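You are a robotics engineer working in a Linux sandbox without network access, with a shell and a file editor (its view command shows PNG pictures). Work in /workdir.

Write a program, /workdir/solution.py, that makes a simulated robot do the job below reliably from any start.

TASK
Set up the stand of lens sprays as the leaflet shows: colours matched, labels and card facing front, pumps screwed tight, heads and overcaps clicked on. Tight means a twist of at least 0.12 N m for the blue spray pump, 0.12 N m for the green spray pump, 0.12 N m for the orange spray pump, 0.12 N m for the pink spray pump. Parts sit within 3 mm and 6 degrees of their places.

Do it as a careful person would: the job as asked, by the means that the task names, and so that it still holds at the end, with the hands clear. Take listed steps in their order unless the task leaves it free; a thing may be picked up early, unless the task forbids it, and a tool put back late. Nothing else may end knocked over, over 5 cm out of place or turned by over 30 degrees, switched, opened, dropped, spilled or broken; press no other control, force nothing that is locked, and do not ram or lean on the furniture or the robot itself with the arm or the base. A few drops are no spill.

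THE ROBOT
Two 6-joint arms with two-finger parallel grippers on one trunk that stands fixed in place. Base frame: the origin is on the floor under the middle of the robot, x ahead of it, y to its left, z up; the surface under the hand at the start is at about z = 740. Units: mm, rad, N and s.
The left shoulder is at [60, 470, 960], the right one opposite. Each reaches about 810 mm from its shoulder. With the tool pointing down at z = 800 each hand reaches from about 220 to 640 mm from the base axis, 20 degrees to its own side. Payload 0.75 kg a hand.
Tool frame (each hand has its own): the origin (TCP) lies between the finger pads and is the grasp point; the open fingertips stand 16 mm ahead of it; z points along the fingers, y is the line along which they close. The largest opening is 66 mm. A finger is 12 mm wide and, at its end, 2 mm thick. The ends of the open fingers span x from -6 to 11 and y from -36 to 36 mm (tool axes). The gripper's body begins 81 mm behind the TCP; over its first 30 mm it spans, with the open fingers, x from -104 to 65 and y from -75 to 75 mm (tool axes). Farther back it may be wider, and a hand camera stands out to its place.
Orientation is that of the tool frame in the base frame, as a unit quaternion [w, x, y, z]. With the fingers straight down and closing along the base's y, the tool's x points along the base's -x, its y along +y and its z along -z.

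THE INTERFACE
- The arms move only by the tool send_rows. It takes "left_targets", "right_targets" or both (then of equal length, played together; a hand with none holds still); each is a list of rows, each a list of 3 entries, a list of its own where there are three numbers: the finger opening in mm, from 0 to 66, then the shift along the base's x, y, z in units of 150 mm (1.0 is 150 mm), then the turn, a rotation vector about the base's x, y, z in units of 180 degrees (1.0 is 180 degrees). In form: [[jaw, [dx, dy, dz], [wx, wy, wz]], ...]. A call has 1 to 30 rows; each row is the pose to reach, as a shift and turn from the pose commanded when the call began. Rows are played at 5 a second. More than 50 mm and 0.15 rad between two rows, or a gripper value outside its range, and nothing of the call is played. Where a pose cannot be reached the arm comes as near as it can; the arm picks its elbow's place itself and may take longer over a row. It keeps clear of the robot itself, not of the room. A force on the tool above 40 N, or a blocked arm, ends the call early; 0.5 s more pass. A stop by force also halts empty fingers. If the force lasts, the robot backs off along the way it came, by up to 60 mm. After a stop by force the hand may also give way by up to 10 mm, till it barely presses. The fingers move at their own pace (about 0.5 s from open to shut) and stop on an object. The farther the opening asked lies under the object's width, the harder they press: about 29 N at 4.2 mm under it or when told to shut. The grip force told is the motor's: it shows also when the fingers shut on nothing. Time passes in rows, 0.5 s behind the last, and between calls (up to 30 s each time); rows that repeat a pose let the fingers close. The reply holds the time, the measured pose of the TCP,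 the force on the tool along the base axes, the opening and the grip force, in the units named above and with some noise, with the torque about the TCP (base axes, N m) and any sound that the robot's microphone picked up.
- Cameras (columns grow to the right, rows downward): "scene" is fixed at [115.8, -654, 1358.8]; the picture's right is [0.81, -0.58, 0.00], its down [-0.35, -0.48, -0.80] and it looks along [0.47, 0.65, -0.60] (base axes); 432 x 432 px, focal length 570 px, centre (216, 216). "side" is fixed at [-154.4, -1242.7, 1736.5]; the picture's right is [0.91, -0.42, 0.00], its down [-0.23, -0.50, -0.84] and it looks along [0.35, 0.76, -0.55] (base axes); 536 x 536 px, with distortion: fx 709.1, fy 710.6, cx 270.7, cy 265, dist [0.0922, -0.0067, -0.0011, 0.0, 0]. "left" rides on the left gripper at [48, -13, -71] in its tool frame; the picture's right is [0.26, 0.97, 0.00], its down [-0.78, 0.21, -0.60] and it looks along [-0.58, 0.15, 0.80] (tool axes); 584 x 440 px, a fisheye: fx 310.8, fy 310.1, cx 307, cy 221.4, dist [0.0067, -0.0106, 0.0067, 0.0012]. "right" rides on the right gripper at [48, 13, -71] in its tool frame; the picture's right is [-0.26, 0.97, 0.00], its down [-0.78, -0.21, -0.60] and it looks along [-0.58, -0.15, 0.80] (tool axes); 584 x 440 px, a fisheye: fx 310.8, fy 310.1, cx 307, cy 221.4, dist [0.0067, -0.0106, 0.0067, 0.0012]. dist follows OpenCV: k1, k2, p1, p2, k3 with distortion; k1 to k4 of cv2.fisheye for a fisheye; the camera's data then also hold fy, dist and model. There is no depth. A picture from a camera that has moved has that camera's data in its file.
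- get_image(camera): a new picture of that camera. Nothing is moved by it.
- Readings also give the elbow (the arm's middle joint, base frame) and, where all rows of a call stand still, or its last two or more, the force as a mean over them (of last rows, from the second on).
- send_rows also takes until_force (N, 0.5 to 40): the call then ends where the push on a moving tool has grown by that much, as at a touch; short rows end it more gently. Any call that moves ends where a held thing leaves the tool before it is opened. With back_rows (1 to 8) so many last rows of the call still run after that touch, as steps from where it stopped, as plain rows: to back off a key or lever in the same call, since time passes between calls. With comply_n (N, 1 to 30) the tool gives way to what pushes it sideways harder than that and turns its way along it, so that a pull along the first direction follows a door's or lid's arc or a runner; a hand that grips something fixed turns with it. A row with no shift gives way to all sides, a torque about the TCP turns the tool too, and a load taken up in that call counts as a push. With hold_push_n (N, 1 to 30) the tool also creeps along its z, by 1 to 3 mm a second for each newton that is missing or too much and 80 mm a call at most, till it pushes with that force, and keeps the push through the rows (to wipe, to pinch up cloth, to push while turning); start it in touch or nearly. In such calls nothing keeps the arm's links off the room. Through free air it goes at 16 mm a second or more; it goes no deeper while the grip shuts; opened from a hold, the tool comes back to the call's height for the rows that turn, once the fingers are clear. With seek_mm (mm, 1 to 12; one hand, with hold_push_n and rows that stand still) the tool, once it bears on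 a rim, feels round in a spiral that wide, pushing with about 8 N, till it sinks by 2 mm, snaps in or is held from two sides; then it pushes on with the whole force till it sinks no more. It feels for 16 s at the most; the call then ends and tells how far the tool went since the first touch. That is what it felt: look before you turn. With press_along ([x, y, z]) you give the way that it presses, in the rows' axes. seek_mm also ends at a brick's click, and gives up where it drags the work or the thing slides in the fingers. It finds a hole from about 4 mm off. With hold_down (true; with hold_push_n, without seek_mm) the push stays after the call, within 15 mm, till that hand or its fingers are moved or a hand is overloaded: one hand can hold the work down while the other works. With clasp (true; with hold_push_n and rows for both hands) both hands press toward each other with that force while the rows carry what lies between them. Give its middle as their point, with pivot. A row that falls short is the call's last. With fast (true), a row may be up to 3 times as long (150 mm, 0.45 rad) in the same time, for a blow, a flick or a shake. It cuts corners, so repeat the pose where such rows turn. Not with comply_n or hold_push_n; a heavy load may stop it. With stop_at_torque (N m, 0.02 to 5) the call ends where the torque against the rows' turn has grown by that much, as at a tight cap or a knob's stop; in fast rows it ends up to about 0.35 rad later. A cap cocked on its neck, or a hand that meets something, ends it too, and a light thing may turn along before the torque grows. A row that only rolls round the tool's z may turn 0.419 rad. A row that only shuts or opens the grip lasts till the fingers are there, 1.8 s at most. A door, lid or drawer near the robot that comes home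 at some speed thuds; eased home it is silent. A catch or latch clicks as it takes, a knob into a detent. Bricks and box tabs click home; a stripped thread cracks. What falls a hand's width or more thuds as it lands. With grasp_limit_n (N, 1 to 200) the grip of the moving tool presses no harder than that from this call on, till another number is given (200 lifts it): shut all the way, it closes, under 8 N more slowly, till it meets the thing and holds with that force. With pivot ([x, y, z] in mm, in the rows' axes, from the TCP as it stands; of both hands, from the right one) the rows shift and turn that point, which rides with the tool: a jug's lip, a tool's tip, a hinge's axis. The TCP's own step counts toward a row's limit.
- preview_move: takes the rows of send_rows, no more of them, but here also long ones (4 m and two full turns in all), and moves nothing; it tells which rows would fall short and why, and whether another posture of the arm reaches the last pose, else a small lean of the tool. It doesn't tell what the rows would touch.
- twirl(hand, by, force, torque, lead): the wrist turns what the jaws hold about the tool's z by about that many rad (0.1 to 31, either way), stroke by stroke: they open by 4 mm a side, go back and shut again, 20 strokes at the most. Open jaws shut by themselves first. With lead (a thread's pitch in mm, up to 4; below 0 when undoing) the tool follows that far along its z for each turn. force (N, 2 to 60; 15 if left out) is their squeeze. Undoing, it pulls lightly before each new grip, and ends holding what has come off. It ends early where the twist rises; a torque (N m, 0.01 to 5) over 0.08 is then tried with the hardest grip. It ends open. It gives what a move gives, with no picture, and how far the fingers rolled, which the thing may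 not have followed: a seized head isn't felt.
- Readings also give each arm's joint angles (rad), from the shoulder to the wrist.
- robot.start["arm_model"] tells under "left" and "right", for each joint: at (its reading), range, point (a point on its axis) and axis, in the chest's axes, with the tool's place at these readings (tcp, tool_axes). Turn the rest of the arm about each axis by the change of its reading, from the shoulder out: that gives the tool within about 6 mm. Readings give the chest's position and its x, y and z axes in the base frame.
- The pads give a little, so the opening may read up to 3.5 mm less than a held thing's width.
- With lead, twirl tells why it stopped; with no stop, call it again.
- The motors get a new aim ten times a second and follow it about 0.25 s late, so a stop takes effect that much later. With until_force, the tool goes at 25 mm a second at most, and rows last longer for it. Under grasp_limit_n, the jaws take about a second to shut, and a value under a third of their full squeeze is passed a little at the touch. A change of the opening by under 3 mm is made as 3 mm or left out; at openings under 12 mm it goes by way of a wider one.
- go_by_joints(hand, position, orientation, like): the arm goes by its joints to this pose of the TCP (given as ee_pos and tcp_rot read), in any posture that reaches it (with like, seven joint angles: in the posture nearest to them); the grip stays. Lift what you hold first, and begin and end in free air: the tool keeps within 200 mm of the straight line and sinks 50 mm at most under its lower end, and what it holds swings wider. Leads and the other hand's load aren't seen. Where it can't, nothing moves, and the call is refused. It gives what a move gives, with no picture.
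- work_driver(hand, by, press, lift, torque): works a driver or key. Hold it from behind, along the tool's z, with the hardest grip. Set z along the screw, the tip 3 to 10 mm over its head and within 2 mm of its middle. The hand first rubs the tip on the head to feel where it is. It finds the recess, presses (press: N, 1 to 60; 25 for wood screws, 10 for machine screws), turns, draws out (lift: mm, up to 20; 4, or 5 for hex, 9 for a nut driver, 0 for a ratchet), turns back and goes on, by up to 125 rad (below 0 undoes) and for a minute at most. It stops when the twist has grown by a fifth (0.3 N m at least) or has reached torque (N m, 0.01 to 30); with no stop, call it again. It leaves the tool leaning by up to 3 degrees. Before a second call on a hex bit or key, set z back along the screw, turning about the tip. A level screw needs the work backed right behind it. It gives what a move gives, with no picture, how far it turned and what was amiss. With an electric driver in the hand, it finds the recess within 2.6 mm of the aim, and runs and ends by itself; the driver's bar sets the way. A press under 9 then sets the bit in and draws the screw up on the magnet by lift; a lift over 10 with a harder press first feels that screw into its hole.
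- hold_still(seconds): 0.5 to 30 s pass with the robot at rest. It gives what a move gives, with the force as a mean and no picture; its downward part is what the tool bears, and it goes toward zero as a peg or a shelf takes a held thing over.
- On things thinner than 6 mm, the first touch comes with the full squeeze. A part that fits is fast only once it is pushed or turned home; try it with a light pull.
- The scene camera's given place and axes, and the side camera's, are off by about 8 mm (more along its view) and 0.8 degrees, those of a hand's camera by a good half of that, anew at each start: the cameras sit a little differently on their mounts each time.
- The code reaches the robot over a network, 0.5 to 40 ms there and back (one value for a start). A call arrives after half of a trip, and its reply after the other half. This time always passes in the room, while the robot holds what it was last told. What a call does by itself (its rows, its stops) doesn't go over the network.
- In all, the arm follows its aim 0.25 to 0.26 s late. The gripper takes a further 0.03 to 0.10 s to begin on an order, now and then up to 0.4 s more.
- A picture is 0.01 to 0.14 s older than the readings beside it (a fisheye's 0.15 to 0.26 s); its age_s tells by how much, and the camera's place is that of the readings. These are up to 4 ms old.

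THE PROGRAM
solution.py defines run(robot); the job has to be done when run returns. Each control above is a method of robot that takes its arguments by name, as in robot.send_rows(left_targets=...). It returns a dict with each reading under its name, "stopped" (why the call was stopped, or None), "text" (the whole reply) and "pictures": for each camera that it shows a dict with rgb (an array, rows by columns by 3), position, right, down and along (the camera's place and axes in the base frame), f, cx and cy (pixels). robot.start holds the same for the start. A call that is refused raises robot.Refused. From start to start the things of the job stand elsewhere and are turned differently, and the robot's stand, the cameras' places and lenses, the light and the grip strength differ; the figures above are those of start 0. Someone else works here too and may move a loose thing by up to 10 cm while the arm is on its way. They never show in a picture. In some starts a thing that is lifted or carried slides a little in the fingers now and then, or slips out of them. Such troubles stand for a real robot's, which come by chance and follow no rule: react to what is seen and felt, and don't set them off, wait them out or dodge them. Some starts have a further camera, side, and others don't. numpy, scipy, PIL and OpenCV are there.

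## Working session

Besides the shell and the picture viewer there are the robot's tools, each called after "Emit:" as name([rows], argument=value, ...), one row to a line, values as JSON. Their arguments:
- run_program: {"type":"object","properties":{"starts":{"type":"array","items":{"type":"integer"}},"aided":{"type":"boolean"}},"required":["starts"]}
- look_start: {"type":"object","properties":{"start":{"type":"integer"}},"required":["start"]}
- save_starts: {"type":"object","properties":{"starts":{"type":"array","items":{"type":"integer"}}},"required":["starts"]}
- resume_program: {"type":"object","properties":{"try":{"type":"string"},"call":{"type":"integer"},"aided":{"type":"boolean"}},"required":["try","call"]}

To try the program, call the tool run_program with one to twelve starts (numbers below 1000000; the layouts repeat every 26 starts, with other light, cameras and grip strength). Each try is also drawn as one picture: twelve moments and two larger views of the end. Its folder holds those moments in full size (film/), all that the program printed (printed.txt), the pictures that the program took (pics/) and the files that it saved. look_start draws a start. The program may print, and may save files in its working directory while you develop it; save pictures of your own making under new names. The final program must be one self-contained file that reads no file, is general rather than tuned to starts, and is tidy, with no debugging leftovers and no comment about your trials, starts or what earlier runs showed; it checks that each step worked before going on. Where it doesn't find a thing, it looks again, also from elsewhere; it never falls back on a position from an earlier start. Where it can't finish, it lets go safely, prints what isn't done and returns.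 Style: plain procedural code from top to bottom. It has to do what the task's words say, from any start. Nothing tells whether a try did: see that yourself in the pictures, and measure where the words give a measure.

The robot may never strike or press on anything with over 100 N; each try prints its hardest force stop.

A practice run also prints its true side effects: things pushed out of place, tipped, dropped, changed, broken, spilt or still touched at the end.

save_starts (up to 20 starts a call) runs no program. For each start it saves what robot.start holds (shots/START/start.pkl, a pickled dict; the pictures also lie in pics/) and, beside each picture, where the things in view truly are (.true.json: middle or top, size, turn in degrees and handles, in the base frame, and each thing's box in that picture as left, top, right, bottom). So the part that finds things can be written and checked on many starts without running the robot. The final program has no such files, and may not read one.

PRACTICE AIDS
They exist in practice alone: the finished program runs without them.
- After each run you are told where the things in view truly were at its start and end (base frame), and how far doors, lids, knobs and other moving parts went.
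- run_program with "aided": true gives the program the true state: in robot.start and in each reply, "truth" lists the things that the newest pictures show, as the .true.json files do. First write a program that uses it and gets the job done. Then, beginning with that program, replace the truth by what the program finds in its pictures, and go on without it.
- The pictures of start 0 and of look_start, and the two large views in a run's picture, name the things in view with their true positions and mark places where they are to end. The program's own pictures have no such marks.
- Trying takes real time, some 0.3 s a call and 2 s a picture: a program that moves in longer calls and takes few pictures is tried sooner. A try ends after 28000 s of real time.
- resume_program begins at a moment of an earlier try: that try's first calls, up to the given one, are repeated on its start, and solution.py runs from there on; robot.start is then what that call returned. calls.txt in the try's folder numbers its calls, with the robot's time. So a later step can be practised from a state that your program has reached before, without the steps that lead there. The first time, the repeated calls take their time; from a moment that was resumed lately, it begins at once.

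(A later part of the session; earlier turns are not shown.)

View /workdir/runs/033_start185/film.png

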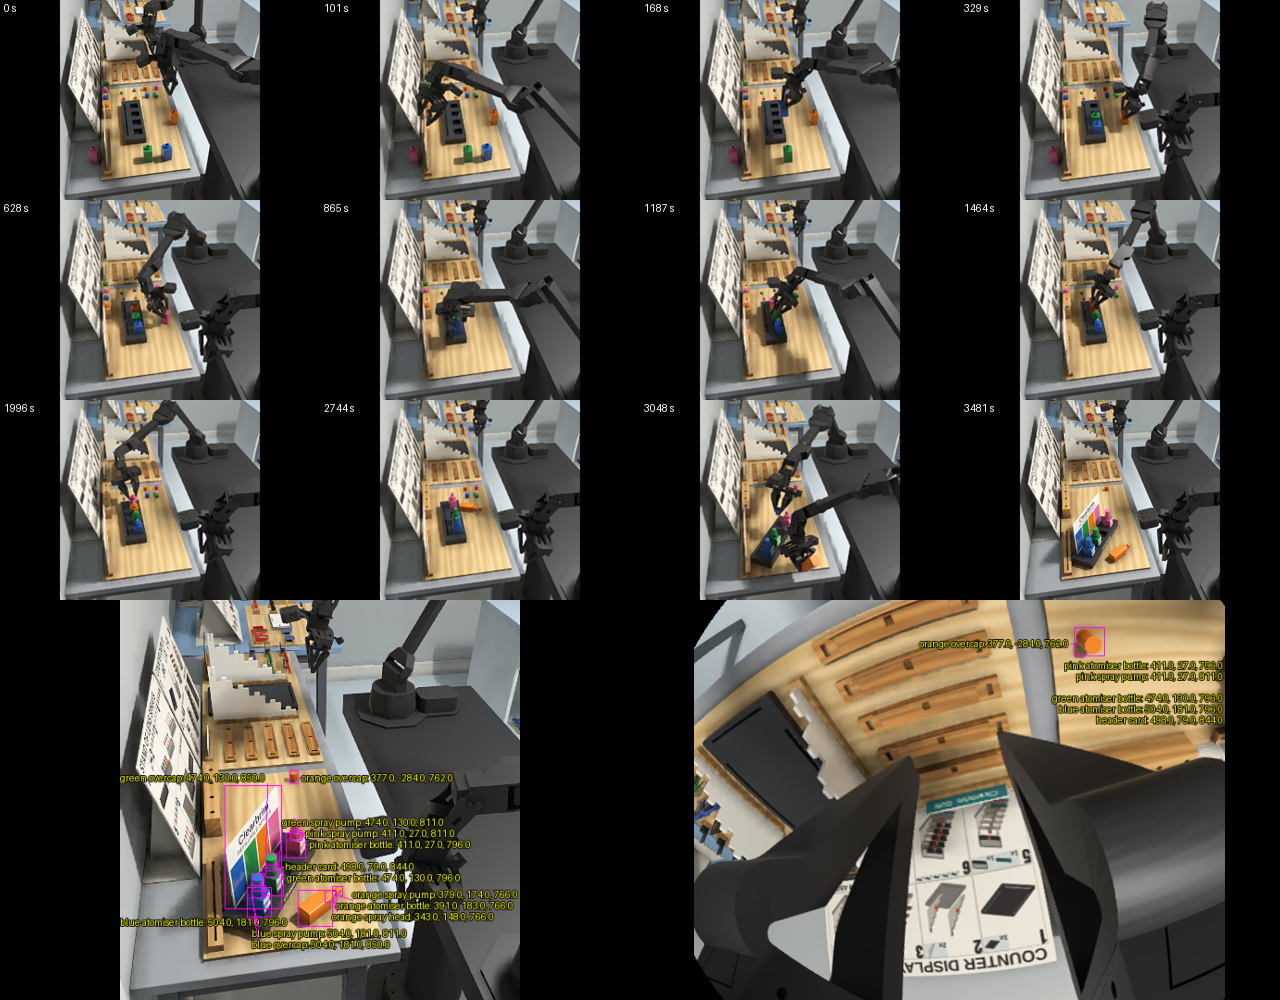

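```bash
cd /workdir && cat src/j_job.py src/k_run.py
```

```text
# ---------------------------------------------------------------- the steps of the leaflet

TWIST, THREAD_LENGTH, THREAD_PITCH = 0.12, 6.0, 2.0
CARD_TILT, CARD_ENDS = 5.5 * DEG, np.array([[0, -110, 0], [0, 110, 0]])
FACE_ON, EDGE_ON = (-1, 0.3, 0.6), (-0.4, 1, 0.3)


def seated(base, seat):
    """The pose at a seat on a base, facing the way that the stand faces."""
    return pose(apply(base["pose"], seat), the("stand")["pose"][:3, :3])


def misplacement(thing, seat, hand):
    """Looks how far a thing that was let go lies off its seat: the shift, and the turn about the upright."""
    views, back, base = [look(hand)], backed_off(tool_pose(hand), 1.2), thing["base"]
    if is_free(hand, back):
        slide(hand, back, jaw=max(STATE["jaw"][hand], 30), rest=1)
        views.append(look(hand))
    places = (seat, thing["seat"][:3, 3])
    for _ in range(2):
        trials = []
        for place in places:
            seat_on(thing, base, inverse(base["pose"]) @ seated(base, place))
            trials.append((fit_resting(thing, views, 1.5, 2.5) * (0.85 if trials else 1), inverse(base["pose"]) @ thing["pose"]))
        quality, found = max(trials, key=lambda trial: trial[0])
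        seat_on(thing, base, found)
        if quality > SEEN[thing["kind"]]:
            break
        fit_resting(the("stand"), views, 10)
    else:
        raise Failed(f"the {name_of(thing)} is not seen in its place")
    if thing["kind"] == "bottle":
        if mark_shown(thing, LABEL, views, thing["pose"]) < 0.5:
            orient(thing, views + view_of(middle_of(thing)[None], [thing], toward=FRONT + 0.6 * UP, away=200))
        seat_on(thing, base, inverse(base["pose"]) @ thing["pose"])
    miss = inverse(seated(base, seat)) @ thing["pose"]
    note("RESULT", name_of(thing), miss[:3, 3], rotvec(miss[:3, :3])[2] / DEG, np.array([trial[0] for trial in trials]))
    return miss[:3, 3], rotvec(miss[:3, :3])[2]


def stand_bottle(bottle):
    stand, seat = the("stand"), POCKETS[bottle["colour"]]
    pick_up(bottle, [seated(stand, seat)])
    insert(bottle, stand, seat, stand["pose"][:3, :3])
    shift, yaw = misplacement(bottle, seat, let_go(bottle, stand))
    if norm(shift) > 5 or abs(yaw) > 10 * DEG:
        raise Failed("it does not sit in its pocket with the label to the front")
    seat_on(bottle, stand, pose(seat))


def drop_in(pump, bottle):
    """Sets a pump loosely on a bottle's neck."""
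    goals, loose = turned(seated(bottle, SEATS["pump"]), 15), SEATS["pump"] + THREAD_LENGTH * UP
    pump["turns"] = 0.0
    pick_up(pump, goals)
    insert(pump, bottle, SEATS["pump"], best_goal(pump, goals, 80)[:3, :3])
    if norm(misplacement(pump, loose, let_go(pump, bottle))[0]) > 5:
        raise Failed("it does not sit on the neck")


def screwing_arc(pump, bottle):
    """The hand, and its grasps along the best stroke round a pump's collar."""
    best = (-np.inf, None, None)
    for hand in HANDS:
        for pitch in (35, 45, 55, 65):
            rots = aimed(np.arange(165, -166, -15) * DEG, pitch * DEG)
            grasps = pose(10.5 * UP - rots @ (PAD + (0, 0, 10)), rots)
            tools = moved(grasps, apply(bottle["pose"], SEATS["pump"]))
            cost = posture_cost(hand, moved(tools, THREAD_LENGTH * UP), "head")
            cost[clearance(hand, tools, 36, (pump,), alone=True) < 0] = np.inf
            for count in (9, 7, 5, 4):
                merits = 0.75 * count - np.lib.stride_tricks.sliding_window_view(cost, count).max(1)
                if merits.max() > best[0]:
                    best = (merits.max(), hand, grasps[merits.argmax():][:count])
    if best[1] is None:
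        raise Failed("neither hand can turn it")
    return best[1:]


def stroke(hand, pump, grasps, force, free=None, limit=np.inf):
    """Turns the fingers round a pump, open or shut with a force, and goes back.

    Given the twists of a free stroke, it goes piece by piece, returns the twists read beyond
    those, and ends where three in a row pass a limit.
    """
    middle, twists = pump["pose"][:3, 3], []
    path = solve_joints(hand, moved(grasps[1:], middle))
    if force:
        grip(hand, force)
    for piece in [path] if free is None else path[:, None]:
        drive(hand, piece, force=-2 * UP * bool(force), point=middle, pace=12, rest=1)
        twists += [0.0] * len(piece) if free is None else [STATE["reading"][hand + "_ft_torque"][2] - free[len(twists)]]
        if len(twists) > 2 and np.mean(twists[-3:]) > limit:
            break
    drive(hand, [joints(hand)])
    set_jaw(hand, 36)
    drive(hand, solve_joints(hand, moved(grasps[len(twists)::-1], middle + 2 * UP)), pace=25)
    learn_bias(hand)
    return twists


def screw_tight(pump, bottle):
    """Turns a pump down its thread stroke by stroke, till a firm grip meets well over the twist asked for."""
    hand, grasps = screwing_arc(pump, bottle)
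    note("ARC", hand, len(grasps), np.arctan2(grasps[0, 1, 2], grasps[0, 0, 2]) / DEG, np.arcsin(-grasps[0, 2, 2]) / DEG)
    park(OTHER[hand])
    follow_thread(pump, bottle)
    close_in(hand, pump, inverse(pump["pose"]) @ moved(grasps[0], pump["pose"][:3, 3]), 36)
    follow_thread(pump, bottle)
    free, force, tight, most = stroke(hand, pump, grasps, 0, np.zeros(len(grasps))), 14, False, pump["turns"] + 6
    while pump["turns"] < most and not tight:
        follow_thread(pump, bottle)
        if fit_resting(bottle, [look(hand)], 1.0, 0.4) < 0.12:
            raise Failed("it is not seen between the fingers")
        descend(hand, moved(grasps[0], pump["pose"][:3, 3]), PAD + (0, 0, 10), within=0.8)
        limit, near = TWIST if force == 14 else 1.5 * TWIST, (pump["turns"] + 0.6) * THREAD_PITCH > THREAD_LENGTH
        twists = stroke(hand, pump, grasps, force, free if near else None, limit)
        pump["turns"] += len(twists) / 24
        note("STROKE", pump["turns"], force, np.array(twists))
        tight = force > 14 and np.mean(twists[-3:]) > limit
        if np.mean(twists[-3:]) > TWIST or (pump["turns"] - 1) * THREAD_PITCH > THREAD_LENGTH:
            force = min(force + 6, 38 if (pump["turns"] - 0.2) * THREAD_PITCH > THREAD_LENGTH else 20)
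    withdraw(hand, 36)
    if not tight:
        raise Failed("it does not get tight")
    misplacement(pump, SEATS["pump"], hand)
    seat_on(pump, bottle, pose(SEATS["pump"]))


def follow_thread(pump, bottle):
    seat_on(pump, bottle, pose(SEATS["pump"] + max(THREAD_LENGTH - pump["turns"] * THREAD_PITCH, 0) * UP))


def fit_pump(pump):
    bottle = the("bottle", pump["colour"])
    if pump.get("base") and not pump["sure"]:
        inspect(pump)
    if not pump.get("base"):
        drop_in(pump, bottle)
    mark("screw_" + pump["colour"])
    screw_tight(pump, bottle)


def press_top(thing, beyond):
    """Leans with shut fingertips on the top of a head or an overcap, a little beyond its middle; returns the hand."""
    rots = aimed(*lattice(np.arange(-180, 180, 15), [45, 55, 65]).T * DEG)
    top = apply(thing["pose"], 2 * SHAPES[thing["kind"]][0]["middle"])
    tools = pose(top - rots @ FINGERTIP + beyond * unit(rots[..., 2] * (1, 1, 0)), rots)
    costs = np.array([np.where(clearance(hand, tools, 30, (thing,), alone=True) > 3, posture_cost(hand, tools, "cap"), np.inf)
                      + norm(solve_joints(hand, tools) - joints(hand)) for hand in HANDS])
    if not np.isfinite(costs.min()):
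        raise Failed("neither hand can press it")
    number, k = np.unravel_index(costs.argmin(), costs.shape)
    hand = HANDS[number]
    note("TOP", hand, np.arctan2(rots[k, 1, 2], rots[k, 0, 2]) / DEG, np.arcsin(-rots[k, 2, 2]) / DEG)
    park(OTHER[hand])
    close_in(hand, thing, inverse(thing["pose"]) @ tools[k], 0)
    press(hand, 32)
    withdraw(hand, 0)
    return hand


def click_on(thing):
    """Sets a head or an overcap on its pump and presses it till it snaps home."""
    pump, seat = the("pump", thing["colour"]), SEATS[thing["kind"]]
    if thing.get("base") and not thing["sure"] and not STATE["snaps"]:
        inspect(thing)
    if not STATE["snaps"] and (not thing.get("base") or thing["seat"][2, 3] > seat[2] + 13):
        pick_up(thing, turned(seated(pump, seat), 15))
        mark("held_" + name_of(thing).replace(" ", "_"))
        rot = best_goal(thing, turned(seated(pump, seat), 3), 45)[:3, :3]
        if thing["kind"] == "head" and norm(rot[:, 0] - the("stand")["pose"][:3, 0]) > 4 * DEG and not thing.get("retaken"):
            thing.update(ready=False, retaken=True)
            raise Failed("it cannot face the front as it is held")
        insert(thing, pump, seat, rot)
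        if thing["kind"] == "head" and not STATE["snaps"]:
            press(thing["hand"], 27)
        shift = misplacement(thing, seat, let_go(thing, pump))[0]
        if not STATE["snaps"] and (norm(shift[:2]) > 5 or shift[2] > 13):
            raise Failed("it does not sit on its pump")
    for beyond in (0.7, 3, -2):
        if not STATE["snaps"]:
            seat_on(thing, pump, pose(seat + np.clip(thing["seat"][2, 3] - seat[2], 1, 6) * UP))
            misplacement(thing, seat, press_top(thing, beyond))
    note("SNAPPED", STATE["snaps"])
    if not STATE["snaps"]:
        raise Failed("it does not click on")
    seat_on(thing, pump, pose(seat))


def hold_card(card, goal, hands):
    """Has one of some hands hold the card so that it reaches a goal; if need be, they pass it on."""
    between = pose((420, 0, MAT_TOP + 145), the("stand")["pose"][:3, :3])
    goal = between if goal is None else goal
    for takes in range(5):
        hand = card.get("hand")
        if hand in hands:
            tools = np.array([tool_for(card, goal, up) for up in (0, 40, 80)])
            stretched = solve_joints(hand, tools)[:, 2].min() < 0.5 and OTHER[hand] in hands and takes < 2
            if joint_room(hand, tools[:2]).min() > -0.06 and not stretched:
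                return
        if hand:
            park(OTHER[hand])
            travel(hand, tool_for(card, between), pace=20)
        elif not card["sure"]:
            find_card(card)
            card["sure"] = True
        plan = (plan_move(card, [moved(goal, 50 * UP)] + [between] * (not hand), hands=hands, makeshift=4)
                or plan_move(card, [goal], hands=hands) or plan_move(card, [between]))
        if plan is None:
            break
        note("PLAN card", STATE["dbg"])
        take(card, plan)
        mark("card_" + card["hand"])
    raise Failed("no way is found to move it")


def fit_over_groove(card, base, views, wide, high):
    """Measures the held card and the base under it in pictures from two sides."""
    base_quality, trials = fit_resting(base, views, wide, high), []
    for frame in (card["pose"], card["gripped"]):
        if not trials or trials[0][0] < 0.42:
            card["pose"] = frame
            trials.append((max(fit_held(card, views) for _ in range(3)), card["pose"]))
    quality, card["pose"] = max(trials, key=lambda trial: trial[0])
    if base_quality < 0.2 or quality < 0.28:
        raise Failed("it is not seen over the groove")
    card["gripped"] = card["pose"]


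def fit_corner(card, corner, view, slot=None):
    """Measures the held card in a picture; a corner's distance stays as it was, or is given by the slot that it is in."""
    known = apply(place_of(card), corner)
    sight = unit(known - view["eye"][:3, 3])
    if fit_held(card, [view]) < 0.2:
        raise Failed("it is not seen in the hand")
    way = sight * (1, 1, 0)
    if slot is not None and abs(sight @ slot[:3, 0]) > 0.25:
        known, way = apply(slot, corner), slot[:3, 0]
    shift = (known - apply(place_of(card), corner)) @ way / (sight @ way) * sight
    card["pose"] = moved(card["pose"], shift @ tool_pose(card["hand"])[:3, :3])


def corner_miss(card, goal, corner, inside=False):
    """Looks how far a corner of the held card, over a groove or inside it, is from its goal along the stand's axes."""
    fit_corner(card, corner, look(OTHER[card["hand"]]), goal if inside else None)
    miss = (apply(place_of(card), corner) - apply(goal, corner)) @ the("stand")["pose"][:3, :3]
    note("  corner", miss, rotvec(place_of(card)[:3, :3] @ goal[:3, :3].T) / DEG)
    return miss


def heights_in_slot(card, corner):
    """Looks where the slot is, and how high over its floor are the corner that is in it and the other one."""
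    view, stand = look(OTHER[card["hand"]]), the("stand")
    if fit_resting(stand, [view], 2.5, 0.5) < 0.2 and fit_resting(stand, [view], 8, 0.5) < 0.2:
        raise Failed("the stand has shifted")
    slot = stand["pose"] @ pose(SLOT)
    fit_corner(card, corner, view, slot)
    ends = apply(inverse(slot) @ place_of(card), [corner, -corner])
    note(" LEVEL", (ends[0] - corner).round(), round(ends[1, 2]))
    if ends[0, 2] > 19 or abs(ends[0, 1] - corner[1]) > 8:
        raise Failed("its corner is not at the end of the slot")
    return slot, ends[:, 2]


def swing_corner(card, corner, across, drop):
    """One small step by waist and shoulder alone, which takes a corner of the card across and down."""
    slopes = jacobian(card["hand"], joints(card["hand"]), apply(place_of(card), corner))[:3, :2]
    change = np.linalg.solve(np.array([the("stand")["pose"][:3, 0], -UP]) @ slopes, (across, drop))
    nudge(card["hand"], np.pad(change, (0, 4)), drop)


def watch_corner(card, base, place, corner, toward):
    """A list of one picture of a groove's end and the card over it."""
    points = apply(base["pose"] @ place, [corner + 20 * UP, 0.8 * corner + 100 * UP])
    return watch(OTHER[card["hand"]], points, [card, base], (), np.multiply(toward, (1, np.sign(corner[1]), 1)), 200)


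def find_groove(card, tilted, corner, depth, sweep):
    """Lowers a corner of the card onto a groove and sweeps it across; tells whether it drops in."""
    asides = list(sweep * np.array([0, 0, 1, 2, 1, 0, -1, -2]))
    for up in (21, 17, 13):
        slide(card["hand"], tool_for(card, tilted, depth + up), pace=4)
    for _ in range(22):
        across, _, height = corner_miss(card, tilted, corner) - depth * UP
        if height < -3:
            return abs(across) < 4.5
        asides = asides[int(height < 1):]
        if not asides:
            break
        astray = asides[0] - across
        drop = 1.5 if height < 1 else np.clip(height + (-3 if abs(astray) > 0.7 else 1), 0, 3)
        swing_corner(card, corner, np.clip(0.8 * astray, -3, 3), drop)
    return False


def sink_corner(card, tilted, corner, depth, lowest):
    """Lowers a corner that has dropped into a groove to a height; tells whether it is well inside."""
    note(" SINK")
    height = (apply(place_of(card), corner) - apply(tilted, corner))[2]
    for _ in range(7):
        swing_corner(card, corner, 0, np.clip(height - lowest, 1, 3.5))
        height = corner_miss(card, tilted, corner, True)[2]
        if height < lowest + 1.5:
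            break
    return height < depth - 6


def dip_corner(card, base, place, depth, lowest, hands):
    """Sinks the tilted card's far corner to a height in a groove, a little short of its end; returns that corner."""
    hold_card(card, base["pose"] @ place, hands)
    hand, far = card["hand"], SIDE[card["hand"]]
    corner = np.array([0, 110 * far, 0])
    slanted = place @ pose(corner - (0, 10 * far, 0), turn(0, -CARD_TILT * far)) @ pose(-corner)
    park(OTHER[hand])
    travel(hand, tool_for(card, base["pose"] @ slanted, depth + 25), pace=20)
    for sweep in (0.8, -1.0, 1.3):
        views = watch_corner(card, base, place, corner, FACE_ON) + watch_corner(card, base, place, corner, EDGE_ON)
        fit_over_groove(card, base, views, 4, 2.5)
        fit_resting(base, views[-1:], 0.7, 0.5)
        mark("card_over")
        tilted = base["pose"] @ slanted
        if find_groove(card, tilted, corner, depth, sweep) and sink_corner(card, tilted, corner, depth, lowest):
            return corner
        lift(hand, 20)
    raise Failed("its corner does not find the groove")


def leave_card(card, goal):
    """Lets the card go and looks how high its two ends rest over a goal."""
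    watcher = OTHER[let_go(card)]
    quality = fit_card(card, [look(watcher)], [card["pose"], goal])
    heights = apply(inverse(goal) @ card["pose"], CARD_ENDS)[:, 2]
    note("MISS card", quality, heights, rotvec(card["pose"][:3, :3]) / DEG)
    if quality < 0.2:
        raise Failed("it is not seen in the groove")
    return heights


def card_to_slot(card):
    """With one corner in the slot, the card is slid to that end, levelled and let down."""
    stand = the("stand")
    corner = dip_corner(card, stand, pose(SLOT), 20, 9, HANDS)
    hand = card["hand"]
    views = [look(OTHER[hand])] + watch_corner(card, stand, pose(SLOT), corner, FACE_ON)
    fit_over_groove(card, stand, views, 1.5, 1)
    slot, heights = stand["pose"] @ pose(SLOT), [8]
    note(" ENDS", apply(inverse(slot) @ place_of(card), corner) - corner, apply(inverse(slot) @ place_of(card), -corner)[2])
    for push in (3, 5, 7, 9):
        for tilt in (CARD_TILT, 0):
            place = pose(corner + push * unit(corner), turn(0, -tilt * SIDE[hand])) @ pose(-corner)
            drive(hand, line_to(hand, tool_for(card, slot @ place, np.clip(heights[0], 3, 8)), 2), pace=2)
            slot, heights = heights_in_slot(card, corner)
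        if heights[1] < 16:
            break
    else:
        raise Failed("its other corner does not find the slot")
    for height in (0, -3):
        aside = (place_of(card) - slot)[:3, 3] * (1, 1, 0)
        drive(hand, line_to(hand, tool_for(card, moved(slot, aside), height), 2), pace=2)
        slot, heights = heights_in_slot(card, corner)
        if heights.max() < 4:
            break
    if leave_card(card, slot).max() > 5:
        raise Failed("it does not sit down in the slot")


def card_to_holder(card):
    """The holder's groove is no longer than the card, so the card's left end is left resting on its rim."""
    place = pose(GROOVE, turn(1, -2 * DEG))
    dip_corner(card, the("holder"), place, 17, 3, ["left"])
    if leave_card(card, the("holder")["pose"] @ place).min() > 10:
        raise Failed("it does not sit down in the holder")


def is_behind_card(thing):
    x, y, _ = apply(inverse(the("holder")["pose"]), middle_of(thing)) - GROOVE
    return x > 0 and abs(y) < 170


def bring_forward(bottle):
    """The right hand holds the card out of the way while the left one sets a bottle down in the open."""
    hold_card(the("card"), None, ["right"])
    park("left")
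    park("right")
    inspect(bottle)
    plan = plan_move(bottle, way_stations(bottle))
    if plan is None:
        raise Failed("no way is found to take it from behind the card")
    note("PLAN", name_of(bottle), STATE["dbg"])
    take(bottle, plan)
    set_down(bottle, plan["goal"])


# ---------------------------------------------------------------- the job

STEPS = (("bottle", stand_bottle), ("pump", fit_pump), ("head", click_on), ("cap", click_on))


def set_up(parts, done):
    card, colours = the("card"), ONLY(parts)
    for kind, step in STEPS:
        for _ in range(3):
            for thing in sorted((parts[kind, colour] for colour in colours), key=is_behind_card):
                if name_of(thing) in done:
                    continue
                mark(kind + "_" + thing["colour"])
                if kind == "bottle" and is_behind_card(thing):
                    attempt(bring_forward, thing, 3)
                    mark("brought")
                    if card.get("hand") and not attempt(card_to_holder, card, 3):
                        attempt(card_to_slot, card, 3)
                    mark("returned")
                if attempt(step, thing):
                    done.append(name_of(thing))
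        colours = [colour for colour in colours if f"{colour} {kind}" in done]
        if STOP == kind:
            return
    mark("card")
    if attempt(card_to_slot, card, 8):
        done.append("card")


def give_up(load):
    """Lowers a thing that could not be put anywhere till it bears, and lets it go."""
    hand = load["hand"]
    height = apply(place_of(load), outer_points(load))[:, 2].min() - MAT_TOP + 12
    descend(hand, moved(tool_pose(hand), -height * UP), FINGERTIP, height + 5)
    let_go(load)


def job(robot, parts=None, done=None):
    done = done or []
    try:
        if parts is None:
            take_over(robot)
            parts = find_all(survey())
        STATE["parts"], STATE["done"] = parts, done
        set_up(parts, done)
    except Failed as trouble:
        print(trouble)
    for hand in HANDS:
        try:
            if load_of(hand):
                give_up(load_of(hand))
            park(hand)
        except Failed as trouble:
            print(trouble)
    left = [name for name in [f"{colour} {kind}" for kind, _ in STEPS for colour in COLOURS] + ["card"] if name not in done]
    print("Not done: " + ", ".join(left) if left else "The stand is set up.")
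```

```bash
cd /workdir && cat src/i_ops.py
```

```text
# ---------------------------------------------------------------- taking and setting down

GRIP = {"bottle": 20, "pump": 20, "head": 200, "cap": 200, "card": 200}
TIPS = {"bottle": (0.35, 0.7, 1.05), "pump": (0.35, 0.7), "head": (0.3,), "cap": (0.35,), "card": (0.15, 0.3)}
# narrow places on a thing's way down: its height over the seat there, the height on the thing of the
# part that has to enter, the height to go on to, and how low and how near the middle it is once through
GATES = {"bottle": [(20, 0, -5, 5, 4)], "pump": [(62, -50, 15, 57, 7), (12, 0, -1, 9, 3.5)],
         "head": [(6.9, 0, -2, 5.6, 3.4)], "cap": [(22.2, 0, 8, 14, 5)]}


def fit_resting(thing, views, wide=4.0, high=1.5):
    """Measures where a thing rests; what it sits on is measured first, with all things on it at their seats."""
    if thing.get("base"):
        fit_resting(thing["base"], views, *((1.0, 0.7) if thing["base"].get("base") else (3.0, 2.0)))
    elif thing["kind"] == "stand":
        thing["pose"] = moved(thing["pose"], 0.3 * (the("mat")["pose"] - thing["pose"])[2, 3] * UP)
        for rider in riders(thing):
            rider["pose"] = rider["base"]["pose"] @ rider["seat"]
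    b = thing["pose"]
    lean, yaw = 0.02 * (thing["kind"] == "card"), (0.04 if thing["kind"] in HOLDS else 0.006) * wide * has_heading(thing)
    quality = fit(thing, views, [wide, wide, high, lean, lean, yaw], max(2 * wide, 3))
    note("rest fit", name_of(thing), quality, thing["pose"][:3, 3] - b[:3, 3], rotvec(thing["pose"][:3, :3] @ b[:3, :3].T)[2] / DEG)
    return quality


def has_slipped_out(thing):
    return opening(thing["hand"]) < thing["width"] - max(1.2, 0.2 * thing["width"])


def fit_held(thing, views):
    """Measures how a thing sits in the fingers, which it may have slid, rolled or tipped in."""
    if has_slipped_out(thing):
        raise Failed(f"the {name_of(thing)} has slipped out")
    begin, pad, is_card = thing["pose"], PAD + (0, 0, 8), thing["kind"] == "card"
    swivel = 0.07 * (thing["kind"] in ("head", "bottle") and thing["width"] < 20)
    near, far = ([1.5, 0.4, 1.5, 0.02, 0.05, 0.02], 4), ([4, 0.4, 4, 0.02, 0.2, 0.02], 10)
    if is_card:
        near, far = ([1.5, 1.5, 1.5, 0.012, 0.015, 0.012], 4), ([8, 3, 8, 0.03, 0.08, 0.03], 22)
    rolled = [begin @ pose(rot=turn(2, side * angle)) for angle in (0.25, 0.5, 0.8) for side in (1, -1) if swivel]
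    tipped = [begin @ pose(7 * UP)] + [pose(pad, turn(1, side * angle)) @ pose(-pad) @ begin for angle in TIPS[thing["kind"]] for side in (1, -1)]
    # where to start, how to search, by how much the result has to be better, and the quality that makes the trial needless
    starts = [(begin, far, 0.12, 0.5)] + [(frame, near, 0.12, 0.46) for frame in rolled]
    starts += [(frame, far, 0.12, 0.46) if is_card else (frame, far, 0.2, 0.3) for frame in tipped]
    trials = [(fit(thing, views, *near, swivel), 0.0, thing["pose"])]
    for frame, search, margin, enough in starts:
        if max(trial[0] - trial[1] for trial in trials) < enough:
            thing["pose"] = frame
            trials.append((fit(thing, views, *search, swivel), margin, thing["pose"]))
    quality, _, thing["pose"] = max(trials, key=lambda trial: trial[0] - trial[1])
    note("held fit", name_of(thing), np.array([trial[0] for trial in trials]), thing["pose"][:3, 3] - begin[:3, 3], rotvec(thing["pose"][:3, :3] @ begin[:3, :3].T) / DEG)
    return quality


def grip(hand, force):
    play(hand, [], jaw=0, rest=7, grasp_limit_n=force)
    return opening(hand)


def is_free(hand, tool, jaw=None, margin=8.0):
    return joint_room(hand, tool) > 0 and clearance(hand, tool[None], jaw)[0] > margin


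def close_in(hand, thing, grasp, jaw):
    """Brings the open fingers round a thing, and measures its place on the way."""
    begin, views, is_card = place_of(thing), [], thing["kind"] == "card"
    tool = begin @ grasp
    if is_card:
        stops = [moved(backed_off(tool, 2), -aside * begin[:3, 0]) for aside in (80, 40)] + [backed_off(tool, 1.2)]
    else:
        stops = [backed_off(tool, 2.5), backed_off(tool, 1.2)]
    for stop in [stop for stop in stops if is_free(hand, stop, jaw, 3)] or [backed_off(tool)]:
        travel(hand, moved(stop, (place_of(thing) - begin)[:3, 3]), jaw=jaw)
        views.append(look(hand))
        quality = (fit_held if thing.get("hand") else fit_resting)(thing, views if is_card else views[-1:])
        if quality < 0.18:
            raise Failed(f"the {name_of(thing)} is not where it was")
    slide(hand, moved(backed_off(place_of(thing) @ grasp, 0.3), 8 * UP), pace=12, rest=1)
    if not is_card and fit_resting(thing, [views[-1], look(hand)], 2) < 0.6 * quality:
        raise Failed(f"the {name_of(thing)} is no longer where it was")
    slide(hand, moved(place_of(thing) @ grasp, 4 * UP), pace=6)
    descend(hand, place_of(thing) @ grasp, PAD + (0, 0, 10), within=0.8)


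def take(thing, plan):
    """Grips a thing as planned; from the other hand, if that one holds it."""
    hand, kind, giver, askew = plan["hand"], thing["kind"], thing.get("hand"), plan["askew"]
    if not giver:
        park(OTHER[hand])
    close_in(hand, thing, plan["take"], plan["width"] + (32 if askew else 26 if kind == "card" else 12))
    in_hand, home = inverse(tool_pose(hand)) @ place_of(thing), place_of(thing)
    if askew and not is_upright(thing):
        lever = home[:3, 2] * np.clip(3 * (plan["spot"] - SHAPES[kind][0]["middle"])[2], -28, 28)
        drive(hand, line_to(hand, moved(tool_pose(hand), np.sin(askew) * np.cross(UP, turn(2, askew) @ lever)), 3), pace=3)
    width = grip(hand, 12 if askew and kind == "card" else GRIP[kind])
    note("width", width, STATE["reading"][hand + "_gripper_force"])
    if not max(plan["width"] - 4, 1) < width < plan["width"] + 2.5 + (45 if kind == "card" else 12) * abs(askew):
        raise Failed(f"the fingers did not close on the {name_of(thing)}")
    thing.update(pose=in_hand, hand=hand, base=None, home=home, error=np.zeros(3), ready=False, width=min(width, plan["width"] - 1))
    centre_in_hand(thing, plan)
    if giver:
        withdraw(giver, 30)
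    elif kind == "card":
        lift_card(thing, askew)
    else:
        lift(hand, LIFT[kind])
        fit_held(thing, [look(hand)])


def lift_card(card, askew):
    """Lifts the card out of its groove till it lies flat between the fingers; if it jams, it is let down again."""
    hand, begin = card["hand"], tool_pose(card["hand"])
    try:
        lift(hand, LIFT["card"], -5 * SIDE[hand] * bool(askew) * card["home"][:3, 1])
        while opening(hand) > 5 and (place_of(card) - card["home"])[2, 3] < 70:
            lift(hand, 20)
    except Failed:
        drive(hand, line_to(hand, begin, 3), pace=3)
        let_go(card)
        card.update(pose=card["home"], sure=False)
        raise
    if askew:
        grip(hand, GRIP["card"])
        note("width", opening(hand))
        fit_held(card, watch(OTHER[hand], apply(place_of(card), [60 * UP, 150 * UP]), [card], toward=FRONT + 0.5 * UP, away=270))


def centre_in_hand(thing, plan):
    """The closing fingers centre a thing between them and square it to their faces."""
    nominal, now = inverse(plan["grasp"]), thing["pose"]
    contact = apply(plan["grasp"], PAD + (0, 0, 8))
    rot = turn(1, rotvec(now[:3, :3] @ nominal[:3, :3].T)[1]) @ nominal[:3, :3]
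    thing["pose"] = thing["gripped"] = pose(apply(now, contact) * (1, 0, 1) + (0, PAD[1], 0) - rot @ contact, rot)


def withdraw(hand, jaw):
    """Opens the fingers and backs off as far as there is room."""
    set_jaw(hand, jaw)
    for tool in [backed_off(tool_pose(hand), share) for share in (1.3, 1, 0.6)] + [moved(tool_pose(hand), 25 * UP)]:
        if joint_room(hand, tool) > -0.05:
            return slide(hand, tool, pace=8, rest=1)


def make_room(hand):
    """Parks the other hand, if it is empty and can get away."""
    try:
        if not load_of(OTHER[hand]):
            park(OTHER[hand])
    except Failed as trouble:
        print(trouble)


def let_go(thing, base=None):
    hand = thing["hand"]
    if base:
        make_room(hand)
    drive(hand, [joints(hand)], pace=4)
    thing.update(pose=place_of(thing), hand=None)
    if base:
        seat_on(thing, base, inverse(base["pose"]) @ thing["pose"])
    withdraw(hand, thing["width"] + (22 if thing["kind"] == "card" else 12))
    return hand


def tool_for(thing, goal, height=0.0):
    return moved(goal @ inverse(thing["pose"]), height * UP)


def best_goal(thing, goals, height=20.0):
    """Of several goals for a held thing, the one that its hand reaches best; a head faces as nearly to the front as it can."""
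    hand, tools = thing["hand"], tool_for(thing, np.reshape(goals, (-1, 4, 4)))
    room = np.minimum(joint_room(hand, tools), joint_room(hand, moved(tools, height * UP)))
    gap = np.full(len(tools), -np.inf)
    if (room > -0.08).any():
        gap[room > -0.08] = clearance(hand, tools[room > -0.08], opening(hand) + 10, loaded=False, alone=True)
    if not (gap > -2).any():
        raise Failed(f"the {name_of(thing)} cannot be brought to its place as it is held")
    reach = solve_joints(hand, tools)[:, 2]
    astray = np.where((room > 0) & (gap > 0), norm(np.array(goals)[:, :3, 0] - the("stand")["pose"][:3, 0]), 2)
    merit = np.minimum(gap, 4) + 8 * np.minimum(room, 0.3) + 3 * np.minimum(reach, 1.2)
    return goals[np.argmax(merit - 40 * astray * (thing["kind"] == "head"))]


def set_down(thing, goal, depth=0.0):
    """Sets a held thing down on the mat, or into a hole of some depth."""
    hand = thing["hand"]
    make_room(hand)
    travel(hand, tool_for(thing, goal, depth + 22))
    fit_held(thing, [look(hand)])
    slide(hand, tool_for(thing, goal, depth + 9), pace=6)
    descend(hand, tool_for(thing, goal), apply(thing["pose"], -depth * UP), depth or 4, -6, 3, 0.6 if depth else 2)
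    let_go(thing)
    thing["pose"] = pose(thing["pose"][:3, 3], goal[:3, :3])
    if fit_resting(thing, [look(hand)], 3, 2) < 0.28:
        thing["sure"] = False


def line_up(thing, base, seat, rot, height):
    """Brings a held thing right over its seat on a base, as the hand's camera sees both."""
    hand = thing["hand"]
    above = tool_for(thing, pose(apply(base["pose"], seat), rot), height + 15)
    back = moved(above, 6 * UP - 28 * unit(above[:3, 2] * (1, 1, 0)))
    travel(hand, back if is_free(hand, back, margin=3) else moved(above, 10 * UP))
    views = [look(hand)]
    fit_held(thing, views)
    fit_resting(base, views, *((1, 1) if base.get("base") else (3, 2)))
    goal = best_goal(thing, [pose(apply(base["pose"], seat), rot)], height)
    slide(hand, tool_for(thing, goal, height + 15), pace=10, rest=1)
    return goal


def stand_by(thing, base, point, sinking):
    """Brings the free hand's camera to the side of a held thing; tells whether it sees a point from there."""
    hand, watcher = thing["hand"], OTHER[thing["hand"]]
    tool = tool_pose(hand)
    across = tool[:3, 1] * np.sign(tool[:3, 1] @ (shoulder(watcher) - point))
    return not load_of(watcher) and watch(watcher, np.array([point, point + 10 * UP]), [thing, base],
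                                          [{"eye": tool @ STATE["lens"][hand]["mount"]}], across + 0.5 * UP, 130, sinking) != []


def look_from_side(thing, base, seat, tip, sight):
    """Measures with the other hand's camera by how much the holding hand's camera errs, mostly along its line of sight."""
    side, poses = look(OTHER[thing["hand"]]), [(other, other["pose"]) for other in STATE["things"].values()]
    point, place, in_stand = apply(place_of(thing), tip), apply(base["pose"], seat), not base.get("base")
    base_quality = fit_resting(base, [side], *((5, 2.5) if in_stand else (1, 1)))
    common, held, trials = apply(base["pose"], seat) - place, thing["pose"], []
    for guess in [common + thing["error"]] + [0 * UP] * in_stand:
        thing["pose"] = moved(held, guess @ tool_pose(thing["hand"])[:3, :3])
        trials.append((fit(thing, [side], [2, 2, 2, 0.015, 0.015, 0.015], 6), apply(place_of(thing), tip) - point - common))
    (quality, shift), other_sight = max(trials, key=lambda trial: trial[0]), unit(point - side["eye"][:3, 3])
    for other, frame in poses:
        other["pose"] = frame
    if min(quality, base_quality) > 0.28:
        own = (0.5 if in_stand else 0.05) * np.eye(3) + 16 * np.outer(sight, sight)
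        thing["error"] = own @ np.linalg.solve(own + 0.5 * np.eye(3) + 16 * np.outer(other_sight, other_sight), shift)
    note("  side", min(quality, base_quality), shift, "angle", np.arccos(sight @ other_sight) / DEG, "error", thing["error"])
    if in_stand and norm(thing["error"]) > 3.5:
        put(base, moved(base["pose"], -thing["error"]))
        thing["error"] = np.zeros(3)


def seen_goal(thing, base, seat, rot, tip, watched):
    """A held thing's goal as the cameras show it."""
    view = look(thing["hand"])
    if fit_held(thing, [view]) < 0.13:
        raise Failed(f"the {name_of(thing)} is not seen in the hand")
    if fit_resting(base, [view], *((1, 1) if base.get("base") else (2, 2))) < 0.15 and best_views(base, [view]):
        raise Failed(f"the {name_of(base)} is not where it was")
    if watched:
        look_from_side(thing, base, seat, tip, unit(apply(place_of(thing), tip) - view["eye"][:3, 3]))
    return pose(apply(base["pose"], seat) - thing["error"], rot)


def press(hand, limit, rigid=np.inf):
    """Leans down with the fingertips by steps of a few newtons till a snap is heard, and eases off.

    It ends at a limit of force, or at a lower one on a thing that does not yield.
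    """
    begin = apply(tool_pose(hand), FINGERTIP)
    for _ in range(16):
        force, gone = np.array(STATE["reading"][hand + "_wrist_force"]), apply(tool_pose(hand), FINGERTIP) - begin
        if STATE["snaps"] or force[2] > (limit if gone[2] < -0.8 else min(limit, rigid)) or norm(force) > 35 or norm(gone) > 12:
            break
        push = jacobian(hand, joints(hand), begin)[:3].T @ (-(3.5 if norm(force) < 27 else 1.8) * UP) / STIFFNESS
        play(hand, [STATE["aim"][hand] + push], pace=3, rest=2)
        note("   press", apply(tool_pose(hand), FINGERTIP) - begin, STATE["reading"][hand + "_mean force"])
    drive(hand, [joints(hand)], pace=6)
    return force[2]


def pass_gate(thing, base, seat, goal, gate, watched, aside):
    """Centres a held thing just over a gate and lowers it; returns its goal and whether it got through."""
    hand, (entry, tip, lowest, passed, near) = thing["hand"], gate
    for _ in range(5):
        descend(hand, tool_for(thing, moved(goal, aside)), apply(thing["pose"], tip * UP), entry, entry + 3.5)
        goal = seen_goal(thing, base, seat, goal[:3, :3], tip * UP, watched)
        miss = miss_at(hand, tool_for(thing, moved(goal, aside)), apply(thing["pose"], tip * UP), entry)
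        note("  MISS", name_of(thing), miss[:2], (place_of(thing) - goal)[2, 3], miss[3:] / DEG)
        over = (place_of(thing) - goal)[2, 3] - entry
        if norm(miss[3:]) > 3.5 * DEG or norm(miss[:2]) > (2.5 if -1.5 < over < 1 else 5):
            lift(hand, 9)
            slide(hand, tool_for(thing, best_goal(thing, [goal], entry), entry + 12), pace=8)
        elif norm(miss[:2]) < 1.5 or over < -1:
            break
    for rubbed in (False, True):
        height = descend(hand, tool_for(thing, moved(goal, aside)), apply(thing["pose"], tip * UP), entry, lowest, min(entry / 3, 4))
        if STATE["snaps"]:
            return goal, True
        if height > lowest + 1 or thing["kind"] in ("head", "cap"):
            goal = seen_goal(thing, base, seat, goal[:3, :3], tip * UP, watched)
        miss = (place_of(thing) - goal)[:3, 3]
        note("  DOWN", name_of(thing), miss, STATE["reading"][hand + "_wrist_force"])
        inside = miss[2] < passed and norm(miss[:2]) < (near if miss[2] < passed - 1.4 else near / 2)
        if inside and (thing["kind"] != "head" or takes_stem(thing, base, goal, watched)):
            return goal, True
        if not rubbed and not tip and miss[2] > entry - 5:
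            if not rub(hand, tool_for(thing, goal), thing["pose"][:3, 3]) and thing["kind"] in ("bottle", "pump"):
                break
    return goal, False


def takes_stem(head, pump, goal, watched):
    """Presses a held head; tells whether it snaps on or is at least well down the stem."""
    press(head["hand"], 24, 14.5)
    if STATE["snaps"]:
        return True
    miss = (place_of(head) - seen_goal(head, pump, SEATS["head"], goal[:3, :3], 0 * UP, watched))[:3, 3]
    note("PRESSED", name_of(head), miss)
    return miss[2] < 3.6 and norm(miss[:2]) < 2


def insert(thing, base, seat, rot):
    """Lowers a held thing through its gates to a seat on a base; where it bears on a rim, it is lifted and tried anew."""
    hand, gates = thing["hand"], GATES[thing["kind"]]
    goal = line_up(thing, base, seat, rot, gates[0][0])
    watched = stand_by(thing, base, goal[:3, 3] + gates[-1][0] * UP, gates[0][0] + 15)
    note("WATCHED", watched)
    goal = seen_goal(thing, base, seat, goal[:3, :3], gates[0][1] * UP, watched)
    ahead = unit(tool_pose(hand)[:3, 2] * (1, 1, 0))
    for gate in gates:
        for along, across in ((0, 0), (0, 0), (1, 0), (-1, 0), (0, 1), (0, -1)):
            goal, through = pass_gate(thing, base, seat, goal, gate, watched, along * ahead + across * np.cross(UP, ahead))
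            if through or not draw_out(thing, gate[0] + 8 - (place_of(thing) - goal)[2, 3]):
                break
            slide(hand, tool_for(thing, goal, gate[0] + 11), pace=6)
        else:
            raise Failed(f"the {name_of(thing)} does not go into its place")


def pick_up(thing, goals):
    """Takes a thing in a grasp that suits one of its goals; where none does, it is set down on the way."""
    for stops in range(6):
        if thing.get("hand") and thing["ready"]:
            return
        if not thing["sure"]:
            inspect(thing)
        stations, fallen = way_stations(thing), thing["kind"] == "head" and not is_upright(thing)
        if not thing["sure"]:
            plan = plan_move(thing, [frame for frame in stations if norm(rotvec(frame[:3, :3] @ thing["pose"][:3, :3].T)) > 1])
        elif fallen:
            plan, thing["sure"] = plan_move(thing, [frame for frame in stations if frame[2, 2] > 0.9], stations), False
        else:
            plan = plan_move(thing, goals, stations, makeshift=(6 if stops else 16) * (thing["kind"] == "head"))
        if plan is None:
            raise Failed(f"no way is found to move the {name_of(thing)}")
        note("PLAN", name_of(thing), STATE["dbg"])
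        take(thing, plan)
        thing["ready"] = plan["last"] and thing["sure"]
        if not thing["ready"]:
            set_down(thing, plan["goal"])
    raise Failed(f"the {name_of(thing)} could not be taken the right way round")


# ---------------------------------------------------------------- mishaps

def base_under(load):
    """The bottle or the pump on which a held part belongs, if the part is right over it."""
    base = STATE["things"].get(("bottle" if load["kind"] == "pump" else "pump", load["colour"]))
    if load["kind"] in SEATS and base and (np.abs(place_of(load)[:3, 3] - apply(base["pose"], SEATS[load["kind"]])) < (10, 10, 24)).all():
        return base
    return None


def has_come_along(bottle, shift, view):
    """Whether a picture shows a bottle shifted rather than at rest."""
    rest, qualities = bottle["pose"], []
    for frame in (moved(rest, shift), rest):
        put(bottle, frame)
        qualities.append(fit(bottle, [view], [1, 1, 1, 0.02, 0.02, 0.02], 3))
    put(bottle, rest)
    note("ALONG", np.array(qualities), shift)
    return qualities[0] > qualities[1] + 0.08


def draw_out(load, height):
    """Lifts a held thing and tells whether it came free; if its bottle comes along, both are let down again."""
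    hand, begin, engaged = load["hand"], place_of(load), base_under(load)
    if not STATE["snaps"]:
        lift(hand, 12 if engaged else max(height, 6))
    shift = (place_of(load) - begin)[:3, 3]
    if STATE["snaps"] or (engaged and has_come_along(the("bottle", load["colour"]), shift, look(hand))):
        drive(hand, line_to(hand, tool_for(load, begin), 3), pace=3)
        return False
    if height > shift[2] + 5:
        lift(hand, height - shift[2])
    return True


def put_aside(load):
    """Sets a held thing down where it can be taken anew: a pump in its rack, anything else on the mat."""
    if load["kind"] == "pump" and load["home"][2, 2] > 0.9:
        return set_down(load, best_goal(load, turned(load["home"], 15), LIFT["pump"]), 50)
    rot = place_of(load)[:3, :3]
    try:
        goal = best_goal(load, [moved(station, up * UP) for station in way_stations(load) for up in (0, 4)])
    except Failed:
        goal = best_goal(load, [resting(load["kind"], spot + 10 * UP, turn(2, yaw * DEG) @ rot)
                                for spot in free_spots(load) for yaw in range(0, 360, 30)])
    set_down(load, goal)


def recover(keep):
    """Frees the hands after a mishap; the card stays held, and if asked, so does a part that is held right."""
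    for hand in sorted(HANDS, key=lambda hand: load_of(hand) is None):
        load = load_of(hand)
        if load and has_slipped_out(load):
            base = base_under(load)
            load.update(pose=place_of(load), hand=None, sure=False)
            set_jaw(hand, load["width"] + 12)
            if base:
                seat_on(load, base, pose(SEATS[load["kind"]] + 3 * UP))
            elif load["kind"] != "card":
                load["pose"] = moved(load["pose"], (MAT_TOP + 15 - middle_of(load)[2]) * UP)
                STATE["things"].pop((load["kind"], load["colour"]))
        elif load:
            points, base = apply(place_of(load), outer_points(load)), base_under(load)
            height = next((up for up in range(0, 100, 8) if gaps(points + up * UP, 0, (load,)).min() > 5), 0)
            if height and not draw_out(load, height + 6):
                let_go(load, base)
        if not load_of(hand) and clearance(hand, tool_pose(hand)[None], alone=True)[0] < 10:
            withdraw(hand, max(opening(hand) + 12, STATE["jaw"][hand]))
    for load in filter(None, map(load_of, HANDS)):
        if load["kind"] != "card" and not (keep and load["ready"]):
            put_aside(load)
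    check_stand()


def attempt(step, thing, tries=4):
    """Does a step on a thing, if need be several times; tells whether it worked."""
    STATE["snaps"], worked = thing.get("snaps", 0), False
    for left in range(tries)[::-1]:
        try:
            step(thing)
            worked = True
            break
        except Failed as trouble:
            print(f"{name_of(thing)}: {trouble}")
            note("TROUBLE", step.__name__, BASE[0] + len(TEXTS))
        for _ in range(3):
            try:
                recover(left % 2 == 1)
                break
            except Failed as trouble:
                print(f"while freeing the hands: {trouble}")
        thing["sure"] = bool(thing.get("hand"))
    thing["snaps"], STATE["snaps"] = STATE["snaps"], 0
    return worked
```

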